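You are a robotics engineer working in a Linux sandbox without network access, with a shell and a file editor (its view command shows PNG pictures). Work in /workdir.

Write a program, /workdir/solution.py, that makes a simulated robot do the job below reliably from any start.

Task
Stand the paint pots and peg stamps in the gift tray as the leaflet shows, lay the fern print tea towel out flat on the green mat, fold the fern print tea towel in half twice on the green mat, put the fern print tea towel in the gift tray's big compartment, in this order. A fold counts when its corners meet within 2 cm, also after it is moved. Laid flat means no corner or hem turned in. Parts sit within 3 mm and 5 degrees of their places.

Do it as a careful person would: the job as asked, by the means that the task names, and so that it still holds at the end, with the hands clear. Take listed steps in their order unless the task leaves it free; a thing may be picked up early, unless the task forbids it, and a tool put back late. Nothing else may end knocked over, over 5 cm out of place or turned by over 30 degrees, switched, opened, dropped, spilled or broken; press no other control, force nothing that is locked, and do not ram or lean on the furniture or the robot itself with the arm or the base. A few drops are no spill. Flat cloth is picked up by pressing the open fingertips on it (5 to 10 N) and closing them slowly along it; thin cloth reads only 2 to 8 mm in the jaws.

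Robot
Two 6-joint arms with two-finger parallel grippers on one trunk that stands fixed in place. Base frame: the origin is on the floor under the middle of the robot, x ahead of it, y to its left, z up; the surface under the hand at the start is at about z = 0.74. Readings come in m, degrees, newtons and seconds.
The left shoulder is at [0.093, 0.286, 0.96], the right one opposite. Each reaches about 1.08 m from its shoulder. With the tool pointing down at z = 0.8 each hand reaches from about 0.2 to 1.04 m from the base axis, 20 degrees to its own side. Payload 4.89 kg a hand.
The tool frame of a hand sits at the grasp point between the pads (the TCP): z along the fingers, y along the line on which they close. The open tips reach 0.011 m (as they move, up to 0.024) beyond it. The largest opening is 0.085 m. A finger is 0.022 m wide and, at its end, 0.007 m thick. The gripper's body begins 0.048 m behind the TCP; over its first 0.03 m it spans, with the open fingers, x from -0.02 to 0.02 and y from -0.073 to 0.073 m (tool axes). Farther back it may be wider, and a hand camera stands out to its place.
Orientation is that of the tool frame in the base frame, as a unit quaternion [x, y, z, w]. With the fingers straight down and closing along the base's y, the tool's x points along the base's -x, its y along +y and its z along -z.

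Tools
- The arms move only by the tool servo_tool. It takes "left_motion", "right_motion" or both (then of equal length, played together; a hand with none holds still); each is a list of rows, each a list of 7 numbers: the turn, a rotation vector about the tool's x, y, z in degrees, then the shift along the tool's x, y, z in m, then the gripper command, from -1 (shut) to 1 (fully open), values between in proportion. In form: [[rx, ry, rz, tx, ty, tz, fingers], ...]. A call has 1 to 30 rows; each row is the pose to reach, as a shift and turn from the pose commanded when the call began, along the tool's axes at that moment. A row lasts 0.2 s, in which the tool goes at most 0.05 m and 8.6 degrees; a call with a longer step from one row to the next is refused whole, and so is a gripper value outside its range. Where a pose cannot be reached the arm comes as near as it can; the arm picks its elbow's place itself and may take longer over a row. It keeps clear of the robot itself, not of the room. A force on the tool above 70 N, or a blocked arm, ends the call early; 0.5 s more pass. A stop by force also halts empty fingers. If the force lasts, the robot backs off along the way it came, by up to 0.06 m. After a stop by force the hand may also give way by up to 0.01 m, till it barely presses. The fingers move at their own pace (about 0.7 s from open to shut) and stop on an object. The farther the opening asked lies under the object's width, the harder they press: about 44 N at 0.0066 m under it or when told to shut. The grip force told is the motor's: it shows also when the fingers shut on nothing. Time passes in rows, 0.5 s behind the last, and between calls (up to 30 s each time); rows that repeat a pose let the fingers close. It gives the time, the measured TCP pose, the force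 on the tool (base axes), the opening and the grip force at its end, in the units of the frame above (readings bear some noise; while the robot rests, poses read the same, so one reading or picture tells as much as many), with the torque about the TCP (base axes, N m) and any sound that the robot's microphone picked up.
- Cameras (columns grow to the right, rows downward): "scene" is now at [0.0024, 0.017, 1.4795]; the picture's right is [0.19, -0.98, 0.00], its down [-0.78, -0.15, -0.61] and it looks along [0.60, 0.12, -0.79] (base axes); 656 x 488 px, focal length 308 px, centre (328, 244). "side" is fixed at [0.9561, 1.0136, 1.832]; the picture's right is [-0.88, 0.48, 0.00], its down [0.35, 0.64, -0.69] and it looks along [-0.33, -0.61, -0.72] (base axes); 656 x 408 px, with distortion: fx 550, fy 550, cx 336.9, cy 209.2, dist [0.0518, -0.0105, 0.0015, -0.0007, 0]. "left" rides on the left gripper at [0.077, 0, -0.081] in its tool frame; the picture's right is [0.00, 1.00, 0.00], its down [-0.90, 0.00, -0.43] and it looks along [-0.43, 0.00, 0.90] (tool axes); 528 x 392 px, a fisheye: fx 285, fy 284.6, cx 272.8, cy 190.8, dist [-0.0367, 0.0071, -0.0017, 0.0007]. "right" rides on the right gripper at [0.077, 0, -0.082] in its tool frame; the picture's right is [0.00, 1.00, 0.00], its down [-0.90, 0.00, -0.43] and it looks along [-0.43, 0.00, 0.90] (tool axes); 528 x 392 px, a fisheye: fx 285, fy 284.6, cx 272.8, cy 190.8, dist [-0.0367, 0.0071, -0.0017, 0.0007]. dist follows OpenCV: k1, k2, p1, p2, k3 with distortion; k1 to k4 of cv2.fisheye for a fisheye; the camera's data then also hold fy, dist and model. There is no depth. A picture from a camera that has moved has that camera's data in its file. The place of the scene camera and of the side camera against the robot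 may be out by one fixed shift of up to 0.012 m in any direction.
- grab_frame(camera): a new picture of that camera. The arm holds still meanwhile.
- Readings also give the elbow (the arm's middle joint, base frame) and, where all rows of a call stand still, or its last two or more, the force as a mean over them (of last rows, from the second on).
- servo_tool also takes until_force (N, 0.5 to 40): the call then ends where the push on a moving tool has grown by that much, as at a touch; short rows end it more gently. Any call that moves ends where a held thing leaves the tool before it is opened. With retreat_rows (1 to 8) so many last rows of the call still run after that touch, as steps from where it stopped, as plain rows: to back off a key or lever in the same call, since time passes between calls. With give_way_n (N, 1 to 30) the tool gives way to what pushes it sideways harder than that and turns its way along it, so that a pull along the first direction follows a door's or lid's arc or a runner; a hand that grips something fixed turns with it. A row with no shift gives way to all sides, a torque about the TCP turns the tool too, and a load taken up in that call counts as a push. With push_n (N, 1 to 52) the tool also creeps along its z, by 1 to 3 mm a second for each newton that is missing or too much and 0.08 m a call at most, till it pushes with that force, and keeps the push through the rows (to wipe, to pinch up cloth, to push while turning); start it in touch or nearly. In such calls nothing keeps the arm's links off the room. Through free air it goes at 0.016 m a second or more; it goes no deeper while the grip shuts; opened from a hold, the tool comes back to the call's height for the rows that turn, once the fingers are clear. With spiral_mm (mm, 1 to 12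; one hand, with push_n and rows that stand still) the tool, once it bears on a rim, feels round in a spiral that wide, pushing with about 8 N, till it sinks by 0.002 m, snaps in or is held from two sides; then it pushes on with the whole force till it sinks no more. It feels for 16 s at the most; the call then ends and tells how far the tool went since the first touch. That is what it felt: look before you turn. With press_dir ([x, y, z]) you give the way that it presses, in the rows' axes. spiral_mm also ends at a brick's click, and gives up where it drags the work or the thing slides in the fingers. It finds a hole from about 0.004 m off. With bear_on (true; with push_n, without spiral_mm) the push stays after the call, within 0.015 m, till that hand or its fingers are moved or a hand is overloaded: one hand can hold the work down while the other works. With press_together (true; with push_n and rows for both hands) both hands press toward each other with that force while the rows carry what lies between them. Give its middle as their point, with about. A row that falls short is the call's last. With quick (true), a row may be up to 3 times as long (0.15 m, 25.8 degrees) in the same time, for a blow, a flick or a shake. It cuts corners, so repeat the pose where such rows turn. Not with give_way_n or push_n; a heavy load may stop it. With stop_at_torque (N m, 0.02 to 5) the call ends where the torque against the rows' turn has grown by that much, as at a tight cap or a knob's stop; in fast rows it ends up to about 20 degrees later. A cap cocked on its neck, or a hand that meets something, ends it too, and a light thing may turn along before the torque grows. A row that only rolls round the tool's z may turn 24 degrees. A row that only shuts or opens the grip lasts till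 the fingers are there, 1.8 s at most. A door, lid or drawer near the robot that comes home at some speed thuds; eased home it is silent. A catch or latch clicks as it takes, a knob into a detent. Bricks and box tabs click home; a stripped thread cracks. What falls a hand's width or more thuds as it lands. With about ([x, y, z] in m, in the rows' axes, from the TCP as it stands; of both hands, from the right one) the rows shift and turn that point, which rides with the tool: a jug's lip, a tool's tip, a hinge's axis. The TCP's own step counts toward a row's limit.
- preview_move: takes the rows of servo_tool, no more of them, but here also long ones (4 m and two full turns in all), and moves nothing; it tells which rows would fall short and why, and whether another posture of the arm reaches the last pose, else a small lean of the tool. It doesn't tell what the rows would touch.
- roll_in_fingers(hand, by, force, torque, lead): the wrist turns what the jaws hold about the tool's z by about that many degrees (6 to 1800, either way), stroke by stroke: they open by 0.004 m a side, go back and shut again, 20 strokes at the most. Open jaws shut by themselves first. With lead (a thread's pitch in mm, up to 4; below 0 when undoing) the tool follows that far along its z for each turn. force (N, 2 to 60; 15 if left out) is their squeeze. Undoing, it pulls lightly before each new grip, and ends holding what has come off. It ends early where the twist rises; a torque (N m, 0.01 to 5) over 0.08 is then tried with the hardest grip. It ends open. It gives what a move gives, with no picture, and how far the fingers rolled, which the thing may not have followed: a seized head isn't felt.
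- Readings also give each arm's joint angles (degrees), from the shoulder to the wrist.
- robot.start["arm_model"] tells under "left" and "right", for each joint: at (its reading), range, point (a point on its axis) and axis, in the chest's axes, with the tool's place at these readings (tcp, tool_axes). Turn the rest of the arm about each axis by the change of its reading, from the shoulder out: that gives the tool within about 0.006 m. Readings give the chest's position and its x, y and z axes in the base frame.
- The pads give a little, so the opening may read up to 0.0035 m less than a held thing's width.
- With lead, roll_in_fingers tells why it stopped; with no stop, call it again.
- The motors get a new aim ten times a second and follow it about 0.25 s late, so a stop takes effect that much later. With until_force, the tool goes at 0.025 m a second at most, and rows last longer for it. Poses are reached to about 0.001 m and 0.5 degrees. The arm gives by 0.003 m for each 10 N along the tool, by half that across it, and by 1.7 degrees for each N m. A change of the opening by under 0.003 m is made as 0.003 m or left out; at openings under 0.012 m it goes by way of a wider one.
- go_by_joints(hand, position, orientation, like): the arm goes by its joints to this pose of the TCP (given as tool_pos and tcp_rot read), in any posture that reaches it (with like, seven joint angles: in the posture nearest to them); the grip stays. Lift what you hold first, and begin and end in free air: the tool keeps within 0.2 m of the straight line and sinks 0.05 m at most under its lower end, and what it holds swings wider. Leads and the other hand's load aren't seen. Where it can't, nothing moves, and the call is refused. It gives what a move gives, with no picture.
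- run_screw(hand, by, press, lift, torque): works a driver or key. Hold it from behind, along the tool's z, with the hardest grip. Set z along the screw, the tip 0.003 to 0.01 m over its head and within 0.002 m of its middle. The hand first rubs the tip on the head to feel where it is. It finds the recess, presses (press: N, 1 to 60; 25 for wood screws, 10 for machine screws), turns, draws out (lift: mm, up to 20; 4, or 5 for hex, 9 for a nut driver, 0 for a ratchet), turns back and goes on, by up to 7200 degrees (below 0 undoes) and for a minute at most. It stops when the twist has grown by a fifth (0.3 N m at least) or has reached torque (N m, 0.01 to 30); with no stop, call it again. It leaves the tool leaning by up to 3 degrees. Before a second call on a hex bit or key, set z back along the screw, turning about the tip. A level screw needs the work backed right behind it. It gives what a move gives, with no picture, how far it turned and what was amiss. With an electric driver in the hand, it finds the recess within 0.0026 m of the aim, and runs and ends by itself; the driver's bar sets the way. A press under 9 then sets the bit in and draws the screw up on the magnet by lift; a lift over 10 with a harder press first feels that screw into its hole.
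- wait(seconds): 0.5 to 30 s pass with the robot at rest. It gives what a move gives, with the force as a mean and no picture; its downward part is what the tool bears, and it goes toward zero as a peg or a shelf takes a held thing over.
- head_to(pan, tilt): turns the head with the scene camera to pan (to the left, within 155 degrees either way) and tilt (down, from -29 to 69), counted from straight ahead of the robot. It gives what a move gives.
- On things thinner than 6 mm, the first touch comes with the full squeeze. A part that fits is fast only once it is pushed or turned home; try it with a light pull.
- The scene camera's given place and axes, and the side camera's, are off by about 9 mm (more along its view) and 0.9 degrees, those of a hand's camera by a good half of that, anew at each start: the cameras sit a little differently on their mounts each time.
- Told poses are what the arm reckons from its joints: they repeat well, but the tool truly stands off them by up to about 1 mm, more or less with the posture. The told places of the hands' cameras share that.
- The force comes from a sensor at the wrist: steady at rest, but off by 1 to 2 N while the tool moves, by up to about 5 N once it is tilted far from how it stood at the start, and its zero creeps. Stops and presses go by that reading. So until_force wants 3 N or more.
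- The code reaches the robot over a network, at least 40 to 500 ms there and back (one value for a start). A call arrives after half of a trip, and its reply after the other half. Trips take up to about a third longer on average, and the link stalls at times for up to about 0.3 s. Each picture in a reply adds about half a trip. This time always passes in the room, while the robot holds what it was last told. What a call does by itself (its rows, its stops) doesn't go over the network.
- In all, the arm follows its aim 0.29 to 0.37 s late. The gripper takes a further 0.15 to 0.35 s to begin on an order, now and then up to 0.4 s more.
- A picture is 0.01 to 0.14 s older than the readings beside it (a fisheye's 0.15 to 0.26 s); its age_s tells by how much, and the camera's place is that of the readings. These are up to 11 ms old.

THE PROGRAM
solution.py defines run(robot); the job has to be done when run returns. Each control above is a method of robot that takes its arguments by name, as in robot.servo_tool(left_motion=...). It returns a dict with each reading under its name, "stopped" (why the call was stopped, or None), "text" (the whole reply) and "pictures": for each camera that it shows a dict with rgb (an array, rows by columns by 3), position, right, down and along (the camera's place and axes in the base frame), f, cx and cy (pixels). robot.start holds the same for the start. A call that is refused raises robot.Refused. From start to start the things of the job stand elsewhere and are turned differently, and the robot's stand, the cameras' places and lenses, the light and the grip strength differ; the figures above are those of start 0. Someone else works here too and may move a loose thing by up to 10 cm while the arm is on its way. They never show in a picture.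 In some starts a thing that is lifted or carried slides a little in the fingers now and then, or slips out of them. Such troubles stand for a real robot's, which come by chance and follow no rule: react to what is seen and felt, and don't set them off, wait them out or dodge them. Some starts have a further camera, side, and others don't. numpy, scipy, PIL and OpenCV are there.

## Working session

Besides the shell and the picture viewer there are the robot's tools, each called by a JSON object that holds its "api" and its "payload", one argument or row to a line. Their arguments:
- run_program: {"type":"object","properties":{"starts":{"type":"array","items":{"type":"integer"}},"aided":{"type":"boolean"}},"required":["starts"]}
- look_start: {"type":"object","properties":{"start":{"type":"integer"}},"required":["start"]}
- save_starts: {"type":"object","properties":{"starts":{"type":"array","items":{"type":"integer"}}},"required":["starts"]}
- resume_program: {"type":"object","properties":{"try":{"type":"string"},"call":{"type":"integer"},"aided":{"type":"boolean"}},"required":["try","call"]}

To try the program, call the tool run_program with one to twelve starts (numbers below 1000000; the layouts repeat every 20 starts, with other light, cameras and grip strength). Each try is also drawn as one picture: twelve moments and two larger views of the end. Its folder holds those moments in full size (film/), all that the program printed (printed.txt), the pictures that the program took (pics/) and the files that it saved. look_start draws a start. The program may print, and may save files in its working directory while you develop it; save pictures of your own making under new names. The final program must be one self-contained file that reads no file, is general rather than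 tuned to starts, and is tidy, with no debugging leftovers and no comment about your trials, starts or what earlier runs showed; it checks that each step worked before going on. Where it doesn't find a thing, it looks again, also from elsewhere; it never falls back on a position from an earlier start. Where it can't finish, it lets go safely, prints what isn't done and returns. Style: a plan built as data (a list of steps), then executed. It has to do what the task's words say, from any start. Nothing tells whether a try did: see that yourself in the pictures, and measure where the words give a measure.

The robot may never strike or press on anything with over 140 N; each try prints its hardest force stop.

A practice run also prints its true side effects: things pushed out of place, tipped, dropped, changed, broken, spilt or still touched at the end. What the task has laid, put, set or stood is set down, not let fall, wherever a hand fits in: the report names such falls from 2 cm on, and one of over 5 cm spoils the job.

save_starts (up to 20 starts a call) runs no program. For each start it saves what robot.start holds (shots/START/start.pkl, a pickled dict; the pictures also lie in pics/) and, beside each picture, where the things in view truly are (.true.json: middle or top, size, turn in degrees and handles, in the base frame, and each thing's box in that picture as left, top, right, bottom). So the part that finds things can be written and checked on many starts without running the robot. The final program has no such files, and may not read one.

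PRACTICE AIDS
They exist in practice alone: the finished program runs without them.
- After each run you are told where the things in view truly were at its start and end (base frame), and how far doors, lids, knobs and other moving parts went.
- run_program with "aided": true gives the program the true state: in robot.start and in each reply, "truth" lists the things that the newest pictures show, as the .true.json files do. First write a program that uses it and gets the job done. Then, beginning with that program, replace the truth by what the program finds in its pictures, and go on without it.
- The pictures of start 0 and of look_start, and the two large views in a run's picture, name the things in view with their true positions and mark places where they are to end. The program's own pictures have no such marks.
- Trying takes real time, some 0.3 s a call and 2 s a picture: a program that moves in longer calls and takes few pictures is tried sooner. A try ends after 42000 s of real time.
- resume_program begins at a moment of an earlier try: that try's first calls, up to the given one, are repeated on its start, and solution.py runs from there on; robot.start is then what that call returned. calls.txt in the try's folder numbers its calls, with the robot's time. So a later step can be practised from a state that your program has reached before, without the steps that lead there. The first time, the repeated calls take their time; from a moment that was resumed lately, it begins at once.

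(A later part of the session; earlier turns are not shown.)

View /workdir/dev/m.png

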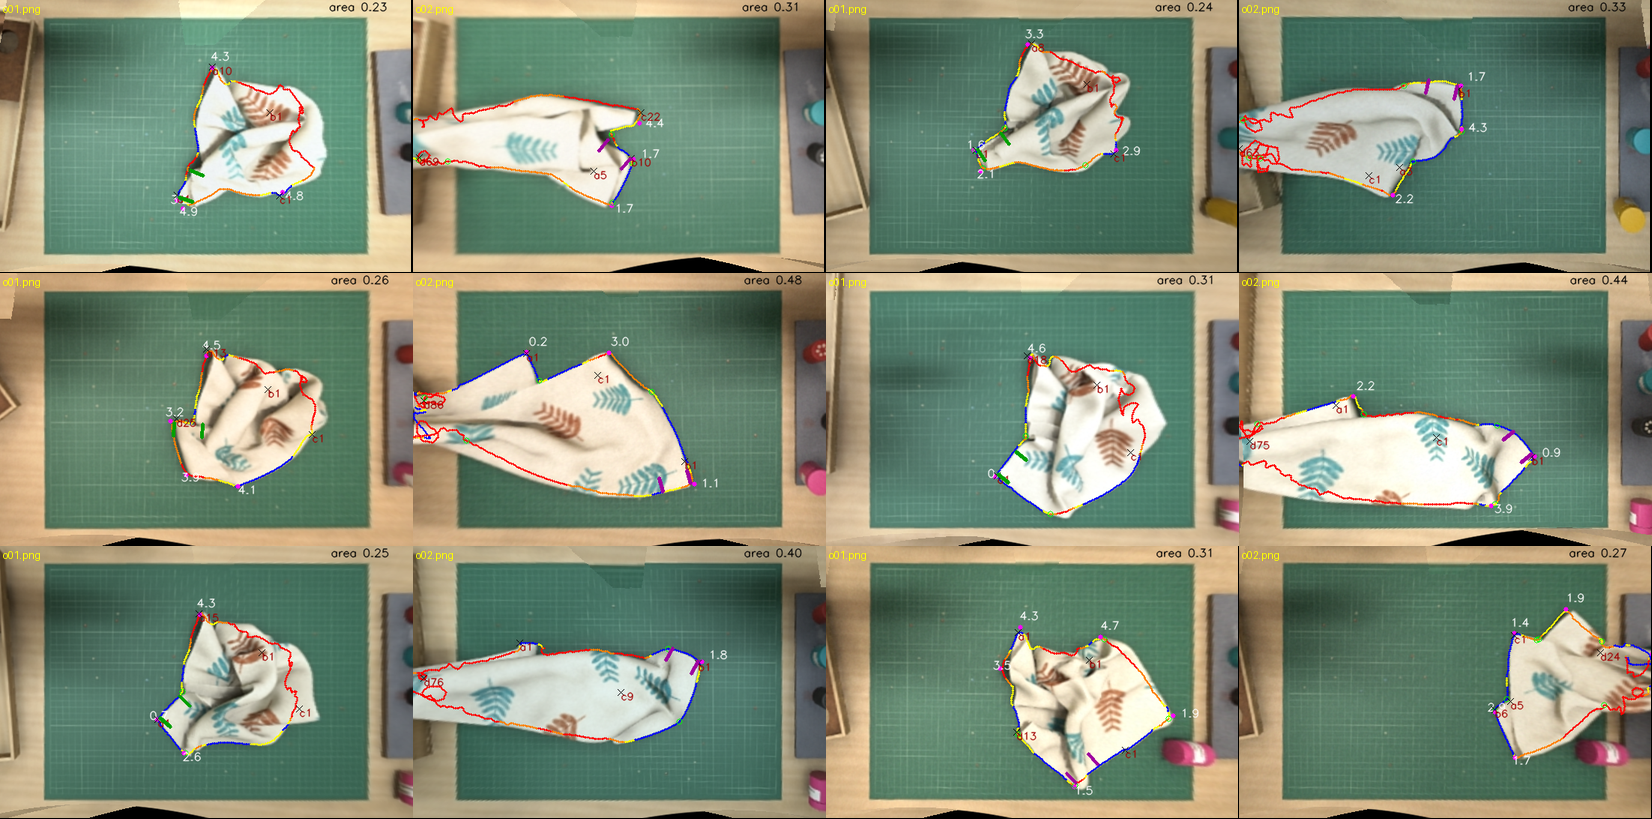

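```bash
cd /workdir && ls src exp dev && cat src/i_towel.py src/j_cloth.py src/k_spread.py
```

```text
dev:
cal.pkl
col.py
common.py
lib.py
m.png
m1.png
m2.png
m3.png
m4.png
mont.py
o
scenes_0.png
scenes_12.png
scenes_18.png
scenes_6.png
t_all.py
t_cal.py
t_col.py
t_hole.py
t_hole2.py
t_mask.py
t_one.py
t_out.py
t_ov.py
t_part.py
t_pot.py
t_tray.py
t_x.py
tl.sh
truth.txt

exp:
dbg.py
e1.py
e2.py
e3.py
e4.py
e5.py
parts1.py
survey.py
t1.py
t2.py
t3.py

src:
a_head.py
b_camera.py
base0.py
c_rig.py
d_mat.py
e_parts.py
f_tray.py
g_bench.py
h_pack.py
i_towel.py
j_cloth.py
k_spread.py
z_dev.py
z_dev2.py
# ---------------------------------------------------------------- seeing the towel

LONG, SHORT = 0.43, 0.295  # the towel's sides
PACE = 0.002  # spacing of an outline's points


def towel_mask(picture, chart, mat):
    """Where a picture shows the towel on a chart of the table top, and where it shows anything at all."""
    colour = chart.view(picture, smooth(picture, 0.6), TABLE)
    seen = chart.view(picture, picture.clear.astype(np.float32), TABLE) > 0.99
    red, green, blue = np.moveaxis(colour, -1, 0)
    on_mat = (np.abs(mat.local(chart.points)) < mat.half - 0.003).all(-1)
    bare = is_mat(colour) & (blue < 0.885 * green)
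    level = np.median(green[bare & on_mat & seen]) if (bare & on_mat & seen).any() else 80.0
    white = (green > 0.95 * level) & (red > 0.88 * green) & (red < 1.14 * green) & (blue > 0.82 * green) & (blue < 1.08 * green)
    teal = (red < 0.9 * green) & (blue > 0.885 * green) & (green > 0.8 * level)
    brown = (red > 1.1 * green) & (red < 1.8 * green) & (blue + 0.36 * red > 1.21 * green) & (blue < 0.9 * green) & (green > 0.6 * level)
    cloth = np.where(on_mat, ~bare & (colour.max(-1) > 0.4 * level), white | teal | brown) & seen
    labels, count = ndimage.label(opened(closed(opened(cloth, 1), 1), 2))
    pieces = 1 + np.flatnonzero(ndimage.sum(white & on_mat, labels, 1 + np.arange(count)) * chart.cell ** 2 > 0.001)
    return ndimage.binary_fill_holes(np.isin(labels, pieces)), seen


def resample(ring):
    """A closed line with its points evenly spaced."""
    ring = np.r_[ring, ring[:1]]
    steps = np.r_[0, np.cumsum(np.linalg.norm(np.diff(ring[:, :2], axis=0), axis=1))]
    marks = np.linspace(0, steps[-1], int(steps[-1] / PACE), endpoint=False)
    return np.stack([np.interp(marks, steps, column) for column in ring.T], -1)


def fit_line(points):
    """Middle, direction (from the first point to the last) and scatter of the line through points."""
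    middle = points.mean(0)
    way = np.linalg.svd(points - middle, full_matrices=False)[2][0]
    way = way * np.sign(way @ (points[-1] - points[0]) + 1e-12)
    return middle, way, float(np.std((points - middle) @ left_of(way)))


class Corner:
    """A bend of the outline: its tip, the ways along both edges, and how unlike a bare corner of the towel it is."""

    def __init__(self, outline, index):
        self.index = index
        arcs = [outline.arc(index + way * 4, index + way * 20) for way in (1, -1)]
        (first, ahead, scatter), (second, behind, other_scatter) = (fit_line(arc[:, :2]) for arc in arcs)
        self.edges = {1: ahead, -1: behind}
        self.angle = (heading(behind) - heading(ahead)) % 360
        self.inward = direction(heading(ahead) + self.angle / 2)
        self.tip = outline.points[index]
        if 25 < self.angle < 155:
            self.tip = first + ahead * ((second - first) @ left_of(behind)) / (ahead @ left_of(behind))
        self.height = max(float(np.mean(arc[:, 2])) for arc in arcs)
        self.flaw = (abs(self.angle - 90) / 15 + max(self.height - 0.003, 0) / 0.008 + max(scatter, other_scatter) / 0.002
                     + max(distance(self.tip, outline.points[index]) - 0.004, 0) / 0.005)


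class Outline:
    """The towel's outline from above, anticlockwise, with the height of the edge from its shift between views."""

    def __init__(self, pictures, mat):
        chart = self.chart = Chart(mat.centre, mat.half + [0.028, 0.07], 0.0012)
        masks, seen = (np.array(layers) for layers in zip(*(towel_mask(p, chart, mat) for p in pictures)))
        self.mask = ndimage.binary_fill_holes(largest(2 * masks.sum(0) >= np.maximum(seen.sum(0), 1)))
        if self.mask.sum() * chart.cell ** 2 < 0.004:
            raise Trouble("the towel isn't to be seen")
        ring = max(cv2.findContours(self.mask.astype(np.uint8), cv2.RETR_EXTERNAL, cv2.CHAIN_APPROX_NONE)[0], key=len)[::-1, 0]
        ring = resample(ndimage.gaussian_filter1d(chart.point(ring), 1.5, axis=0, mode="wrap"))
        tangents = np.roll(ring, -2, 0) - np.roll(ring, 2, 0)
        normals = tangents[:, ::-1] * [1, -1] / np.maximum(np.linalg.norm(tangents, axis=1, keepdims=True), 1e-9)
        cells = chart.index(ring)[:, ::-1].T
        shifts, slopes, weights = [], [], []
        for picture, mask, clear in zip(pictures, masks, seen):
            depth = ndimage.distance_transform_edt(mask) - ndimage.distance_transform_edt(~mask)
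            shifts.append(ndimage.map_coordinates(depth - 0.5 * np.sign(depth), cells, order=1, mode="nearest") * chart.cell)
            slopes.append(((ring - picture.place[:2]) * normals).sum(1) / (picture.place[2] - TABLE))
            margin = chart.lookup(ndimage.distance_transform_edt(clear), ring) * chart.cell
            weights.append(margin > np.abs(shifts[-1]) + 0.004)
        shifts, slopes, weights = np.array(shifts), np.array(slopes), np.array(weights) + 1e-6
        shift, slope = (np.average(values, axis=0, weights=weights) for values in (shifts, slopes))
        moments = [ndimage.gaussian_filter1d((weights * (slopes - slope) * values).sum(0), 2, mode="wrap")
                   for values in (shifts - shift, slopes - slope)]
        heights = np.clip(moments[0] / (moments[1] + 0.003), 0, 0.06)
        ring = resample(np.c_[ring + normals * (shift - heights * slope)[:, None], heights])
        self.points, self.heights = ring[:, :2], ring[:, 2]
        self.area = cv2.contourArea(self.points.astype(np.float32))
        self.centre = chart.points[self.mask].mean(0)
        self.corners = self.find_corners()

    def arc(self, first, last):
        """The points from one index to another, with their heights."""
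        indices = np.arange(first, last, 1 if last > first else -1) % len(self.points)
        return np.c_[self.points[indices], self.heights[indices]]

    def find_corners(self):
        """The convex bends, the most corner-like first."""
        ahead, behind = (np.roll(self.points, way, 0) - self.points for way in (-8, 8))
        bend = ahead[:, 0] * behind[:, 1] - ahead[:, 1] * behind[:, 0]
        angles = np.degrees(np.arctan2(bend, (ahead * behind).sum(1))) % 360
        peaks = np.flatnonzero((angles == ndimage.minimum_filter1d(angles, 13, mode="wrap")) & (angles < 150))
        return sorted((Corner(self, index) for index in peaks), key=lambda corner: corner.flaw)

    def hem(self, corner, way):
        """The outline from a corner on, as far as it runs nearly straight."""
        arc = self.arc(corner.index + way * 4, corner.index + way * 220)
        runs = arc[6:, :2] - arc[:-6, :2]
        chords = arc[3:-3, :2] - corner.tip + 0.03 * corner.edges[way]
        cosines = (runs * chords).sum(1) / np.linalg.norm(runs, axis=1) / np.linalg.norm(chords, axis=1)
        return arc[:np.argmax(np.r_[cosines, 0] < np.cos(np.radians(28))) + 3]
# ---------------------------------------------------------------- handling cloth

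SPAN = 0.04  # the opening from which the fingers gather cloth
PRESS = 7.0  # newtons, with which they bear on it
INSET = 0.013  # from a hem to the middle of the fingertips
CAMERA = np.array([0.077, 0.0, -0.081])  # in the tool's frame
REST = TABLE + tip_reach(0.0) + 0.008  # the TCP's height with held cloth just on the mat


class Grip:
    """A pinch: the fingers close in the direction along, toward the one that stays at spot; inward is into the cloth."""

    def __init__(self, spot, along, inward, span=SPAN, centred=False):
        self.spot, self.along, self.inward, self.span, self.centred = np.array(spot), unit(along), unit(inward), span, centred

    @classmethod
    def at_corner(cls, corner, way):
        along = corner.edges[way]
        inward = way * left_of(along)
        return cls(corner.tip + (SPAN + 0.009) * along + INSET * inward, along, inward)

    @property
    def start(self):
        """Where the middle between the open fingers is."""
        return self.spot - self.along * self.span / 2 * (not self.centred)


class Cloth:
    """Looks at the towel, pinches it, lifts it and lays it down."""

    def __init__(self, bench):
        self.bench, self.rig = bench, bench.rig
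        self.held = set()

    def look(self, hand):
        """The towel's outline, from three places above the mat."""
        rig, mat, pictures = self.rig, self.bench.mat, []
        if OTHER[hand] not in self.held:
            self.bench.park(OTHER[hand])
        rig.rise(hand, CRUISE)
        for ahead, aside in ((0.04, 0.18), (-0.18, 0.1), (0.0, -0.06 if OTHER[hand] not in self.held else -0.02)):
            for back in np.arange(0, 0.2, 0.02):
                axes = tool(0, np.degrees(np.arctan2(back - ahead, 0.4)) - 12)
                place = at(mat.point([ahead - back, SIDE[hand] * aside]), TABLE + 0.4) - axes @ CAMERA
                if rig.room(hand, place, axes) > 6:
                    break
            rig.go(hand, (place, axes, WIDE), rest=1)
            pictures.append(rig.picture(hand))
        return Outline(pictures, mat)

    def stance(self, hand, grip, wish=0.0):
        """Tool axes for a pinch, as upright and as near the wished yaw as the arm allows; None if out of reach."""
        yaw = wish + wrap(heading(grip.along) + 90 - wish, 180)
        for pitch in (0, 8, -8, 16, -16, 24, -24):
            for axes in (tool(yaw, pitch), tool(wrap(yaw + 180), pitch)):
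                if abs(yaw_of(axes)) < 135 and all(self.rig.room(hand, at(spot, z), axes) > 4
                                                   for spot, z in ((grip.start, REST + 0.05), (grip.spot, REST))):
                    return axes
        return None

    def aloft(self, hand, tips, yaw):
        """The pose with the fingertips at a place, leaning away from the shoulder no more than the arm needs."""
        away = heading(tips[:2] - self.rig.arms[hand].points[0][:2])
        for lean in range(0, 61, 10):
            axes = turn("z", away) @ turn("y", -lean) @ turn("z", -away) @ tool(yaw)
            place = tips - tip_reach(0.0) * axes[:, 2]
            if self.rig.room(hand, place, axes) > 14:
                break
        return place, axes

    def tips(self, hand):
        place, axes = self.rig.aim[hand]
        return place + tip_reach(0.0) * axes[:, 2]

    def touching(self, spot, axes, opening):
        """Where the TCP is with the fingertips on the table at a spot."""
        return at(spot, TABLE + 0.011 * abs(axes[2, 0])) - tip_reach(opening) * axes[:, 2]

    def pinch(self, hand, grip, wish=0.0):
        """Presses the open fingertips on the cloth and closes them along it."""
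        rig, axes = self.rig, self.stance(hand, grip, wish)
        if axes is None:
            raise Trouble("the towel is out of reach")
        place = self.touching(grip.start, axes, grip.span)
        if rig.go(hand, (place + 0.09 * UP, axes, grip.span), (place + 0.02 * UP,)):
            raise Trouble("the hand doesn't get to the towel")
        rig.go(hand, (place + 0.003 * UP,), step=0.005, until_force=5)
        rig.go(hand, (None,), rest=1, push_n=PRESS)
        place, poses = rig.aim[hand][0], []
        for share in (0.25, 0.5, 0.75, 1.0):
            poses += [(None, None, grip.span * (1 - share))]
            poses += [(place + at(share * (grip.spot - grip.start), 0.0),)] * (not grip.centred)
        rig.go(hand, *poses, push_n=PRESS)
        self.held.add(hand)
        self.check(None)

    def check(self, stopped):
        """Makes sure that a move went through with the cloth still in the fingers."""
        if any(self.rig.width(hand) < 0.0008 for hand in self.held):
            raise Trouble("the towel isn't in the fingers")
        if stopped:
            raise Trouble("a hand didn't get there with the towel")

    def release(self, *hands):
        """Opens the fingers and lifts them off."""
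        rig = self.rig
        rig.move(rest=1, **{h: (None, None, SPAN) for h in hands})
        rig.move(step=0.025, **{h: (rig.aim[h][0] - 0.06 * rig.aim[h][1][:, 2],) for h in hands})
        self.held -= set(hands)

    def smooth_out(self):
        """Lets go of a taut hem: the outer fingers slide along the mat and draw the pinched ridges flat."""
        rig = self.rig
        spots = {h: self.tips(h)[:2] for h in HANDS}
        outward = {h: unit(spots[h] - spots[OTHER[h]]) for h in HANDS}
        tracks = {}
        for hand in HANDS:
            axes = rig.aim[hand][1]
            poses = [(self.touching(spots[hand], axes, 0.0) + 0.0005 * UP,)]
            for opening in np.linspace(0, SPAN, 5)[1:]:
                poses += [(self.touching(spots[hand] + outward[hand] * opening / 2, axes, opening),), (None, None, opening)]
            tracks[hand] = rig.track(hand, poses)
        rig.play(tracks)
        self.release(*HANDS)

    def trail(self, hand, inward):
        """Lets the towel hang from one hand, and draws it out along the mat toward that hand's side."""
        rig, mat, side = self.rig, self.bench.mat, SIDE[hand]
        self.bench.park(OTHER[hand])
        yaw = wrap(yaw_of(rig.aim[hand][1]) - 90 * side - heading(inward))
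        yaw = yaw if abs(yaw) < 120 else wrap(yaw + 180)
        ahead = min(0.0, 0.72 - mat.centre[0])
        top, *way_down = (self.aloft(hand, at(mat.point([ahead, aside * side]), TABLE + height), yaw)
                          for aside, height in ((-0.15, 0.535), (-0.12, 0.49), (0.05, 0.32), (0.25, 0.12), (0.3, 0.09)))
        halfway = self.aloft(hand, at((self.tips(hand) + top[0]) / 2, TABLE + 0.33), (yaw + yaw_of(rig.aim[hand][1])) / 2)
        self.check(rig.go(hand, halfway, top, step=0.035, rest=4))
        self.check(rig.go(hand, *way_down, step=0.03))

    def swing(self, middle, height, bearing=None, spread=None, step=0.03, rest=0):
        """Moves both hands like the ends of a bar, which points from the right one to the left at the bearing."""
        ends = {h: self.tips(h) for h in HANDS}
        bar, centre = (ends["left"] - ends["right"])[:2], (ends["left"] + ends["right"]) / 2
        change = 0.0 if bearing is None else wrap(bearing - heading(bar))
        growth = 0.0 if spread is None else spread - np.linalg.norm(bar)
        goal = at(middle, TABLE + height)
        yaws = {h: yaw_of(self.rig.aim[h][1]) for h in HANDS}

        def tips(hand, share):
            half = direction(heading(bar) + share * change) * (np.linalg.norm(bar) + share * growth) / 2
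            return centre + share * (goal - centre) + at(SIDE[hand] * half, (1 - share) * (ends[hand][2] - centre[2]))

        first = {h: self.rig.aim[h][1] for h in HANDS}
        last = {h: self.aloft(h, tips(h, 1.0), np.clip(yaws[h] + change, -130, 130))[1] for h in HANDS}
        turning = max(10 * Rotation.from_matrix(first[h].T @ between(first[h], last[h], 0.1)).magnitude() for h in HANDS)
        longest = max(distance(tips(h, 0.0), tips(h, 0.1)) for h in HANDS) * 10
        rows = int(max(longest / step, turning / 0.12)) + 1
        tracks = {h: [] for h in HANDS}
        for hand in HANDS:
            for share in np.r_[np.linspace(0, 1, rows + 1)[1:], [1.0] * rest]:
                axes = between(first[hand], last[hand], share)
                tracks[hand].append((tips(hand, share) - tip_reach(0.0) * axes[:, 2], axes, 0.0))
        self.check(self.rig.play(tracks))

    def spread(self):
        return distance(self.tips("left"), self.tips("right"))

    def stretch(self, longest):
        """Draws the hands apart till the cloth between them is taut, or they are that far apart."""
        rig = self.rig
        way, slack = unit(self.tips("left") - self.tips("right")), longest - self.spread()
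        if slack > 0.004 and rig.move(step=0.0025, options={"until_force": 3.5},
                                      **{h: (rig.aim[h][0] + SIDE[h] * way * slack / 2,) for h in HANDS}):
            rig.move(**{h: (rig.aim[h][0] - SIDE[h] * way * 0.002,) for h in HANDS})
        self.check(None)

    def hoist(self, longest):
        """Hangs the towel between both hands, taut, over the middle of the mat."""
        mat = self.bench.mat
        here = (self.tips("left") + self.tips("right"))[:2] / 2
        near = mat.point([min(0.0, 0.72 - mat.centre[0]), 0.0])
        self.swing((here + near) / 2, 0.17, spread=min(np.linalg.norm((self.tips('left') - self.tips('right'))[:2]), longest) - 0.015)
        self.swing(near, 0.38, mat.yaw + 90, rest=2)
        self.stretch(longest)

    def lay(self, trailing, depth, middle):
        """Lays down what hangs that deep, trailing away from the robot (1) or toward it (-1), about a line on the mat."""
        end = middle - trailing * depth / 2
        for ahead, height, step, rest in ((depth + 0.055, depth + 0.03, 0.03, 3), (depth + 0.03, depth - 0.015, 0.015, 0),
                                          (0.045, 0.03, 0.025, 0), (0.0, 0.008, 0.015, 0)):
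            self.swing(self.bench.mat.point([end + trailing * ahead, 0]), height, step=step, rest=rest)

    def put_down(self):
        """Lowers what the hands still hold onto the mat and lets go."""
        rig, mat = self.rig, self.bench.mat
        for hand in [h for h in self.held if rig.width(h) < 0.0008]:
            self.release(hand)
        if len(self.held) == 1:
            hand = next(iter(self.held))
            self.bench.park(OTHER[hand])
            spot = mat.point(np.clip(mat.local(self.tips(hand)), [-0.12, -0.2], [0.03, 0.2]))
            rig.go(hand, self.aloft(hand, at(spot, self.tips(hand)[2]), yaw_of(rig.aim[hand][1])),
                   self.aloft(hand, at(spot, TABLE + 0.03), yaw_of(rig.aim[hand][1])), step=0.03)
        elif self.held:
            rig.move(step=0.03, **{h: (rig.aim[h][0] + (TABLE + 0.03 - self.tips(h)[2]) * UP,) for h in HANDS})
        if self.held:
            self.release(*self.held)
# ---------------------------------------------------------------- spreading the towel

class Spreader:
    """Goes hand over hand from corner to corner, till it lays the towel out by the two ends of a long hem."""

    def __init__(self, cloth):
        self.cloth, self.mat = cloth, cloth.bench.mat
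        self.chance = np.random.default_rng(0)

    def is_flat(self, outline):
        size = sorted(cv2.minAreaRect(outline.points.astype(np.float32))[1])
        corners = [c for c in outline.corners if c.flaw < 1.5]
        return (len(corners) == 4 and size[0] > SHORT - 0.01 and size[1] > LONG - 0.01 and outline.area > 0.96 * size[0] * size[1]
                and (np.abs(self.mat.local(outline.points)) < self.mat.half).all())

    def grip_at(self, outline, corner, toward):
        """A pinch at a corner, if it can be along the edge that runs most nearly toward a point; and how nearly."""
        chord = unit(toward - corner.tip)
        way = max((1, -1), key=lambda w: corner.edges[w] @ chord)
        for grip in (Grip.at_corner(corner, way), Grip.at_corner(corner, -way)):
            if corner.flaw < 4 and outline.chart.lookup(outline.mask, grip.spot - 0.006 * grip.inward):
                return grip, grip.along @ chord
        return Grip(corner.tip + 0.034 * corner.inward, left_of(corner.inward), corner.inward, centred=True), 0.0

    def doubt(self, corner):
        """The cost of relying on a corner; chance keeps a choice that fails from being made again and again."""
        return min(corner.flaw, 4) + self.chance.uniform(0, 0.4)

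    def openings(self, outline):
        """Yields (cost, pinches by hand, whether they are a long hem's ends) with both hands free."""
        for corner in outline.corners:
            grip = self.grip_at(outline, corner, outline.centre)[0]
            for hand in HANDS:
                across = SIDE[hand] * self.mat.local(grip.spot)[1] < 0
                yield 4 + self.doubt(corner) - 8 * distance(corner.tip, outline.centre) + across, {hand: grip}, False
            for other in (c for c in outline.corners if c.tip[1] < corner.tip[1] and max(c.flaw, corner.flaw) < 2.5):
                (left, first), (right, second) = self.grip_at(outline, corner, other.tip), self.grip_at(outline, other, corner.tip)
                length = distance(corner.tip, other.tip)
                by_hem = min(first, second) > 0.9 and abs(length - LONG + 0.02) < 0.045
                if length > SHORT + 0.04:
                    grips = {"left": left, "right": right} if corner.flaw > other.flaw else {"right": right, "left": left}
                    yield self.doubt(corner) + self.doubt(other) + 1.5 * (not by_hem), grips, by_hem

    def sequels(self, outline, holder):
        """Yields the like for the free hand, while the other one holds on."""
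        anchor = self.cloth.tips(holder)
        for corner in outline.corners:
            grip, aligned = self.grip_at(outline, corner, anchor[:2])
            length = distance(at(corner.tip, TABLE), anchor)
            by_hem = aligned > 0.92 and abs(length - LONG + 0.035) < 0.05 and corner.flaw < 2.5
            if distance(grip.spot, anchor[:2]) > 0.22 and SIDE[holder] * (anchor[1] - grip.spot[1]) > 0.1:
                yield self.doubt(corner) - 2 * by_hem - 14 * min(length, LONG + 0.03), {OTHER[holder]: grip}, by_hem

    def advance(self):
        """Looks, and takes the next step; gives the outline once the towel lies flat."""
        cloth = self.cloth
        holder = next(iter(cloth.held), None)
        outline = cloth.look(OTHER[holder] if holder else "left")
        if holder is None and self.is_flat(outline):
            return outline
        options = sorted(self.sequels(outline, holder) if holder else self.openings(outline), key=lambda option: option[0])
        for _, grips, by_hem in options:
            if all(cloth.stance(hand, grip) is not None for hand, grip in grips.items()):
                return self.take(grips, by_hem)
        raise Trouble("no corner of the towel is within reach")

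    def take(self, grips, by_hem):
        """Makes the pinches, and lays the towel as suits them; the last one is kept, unless the towel should be flat."""
        cloth, (keeper, last) = self.cloth, list(grips.items())[-1]
        spots = {h: grips[h].spot if h in grips else cloth.tips(h)[:2] for h in HANDS}
        bar, alone = spots["left"] - spots["right"], len(grips) + len(cloth.held) == 1
        if alone:
            cloth.bench.park(OTHER[keeper])
        for hand, grip in grips.items():
            cloth.pinch(hand, grip, 0.0 if alone else wrap(heading(bar) - 90))
        if alone:
            return cloth.trail(keeper, last.inward + last.along * (not last.centred))
        cloth.hoist(0.5)
        if cloth.spread() < 0.28:
            cloth.release(OTHER[keeper])
            return cloth.trail(keeper, [0, -SIDE[keeper]])
        if by_hem and cloth.spread() < LONG - 0.02:
            cloth.lay(1 if left_of(bar) @ last.inward < 0 else -1, SHORT - INSET, -0.012)
            return cloth.smooth_out()
        cloth.lay(1, SHORT - INSET, -0.012)
        return cloth.release(OTHER[keeper])

    def spread(self):
        for _ in range(7):
            try:
                outline = self.advance()
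                if outline is not None:
                    return outline
            except Trouble as trouble:
                print(f"{trouble}; looking again")
                self.cloth.put_down()
        raise Trouble("the towel doesn't lie flat")
```

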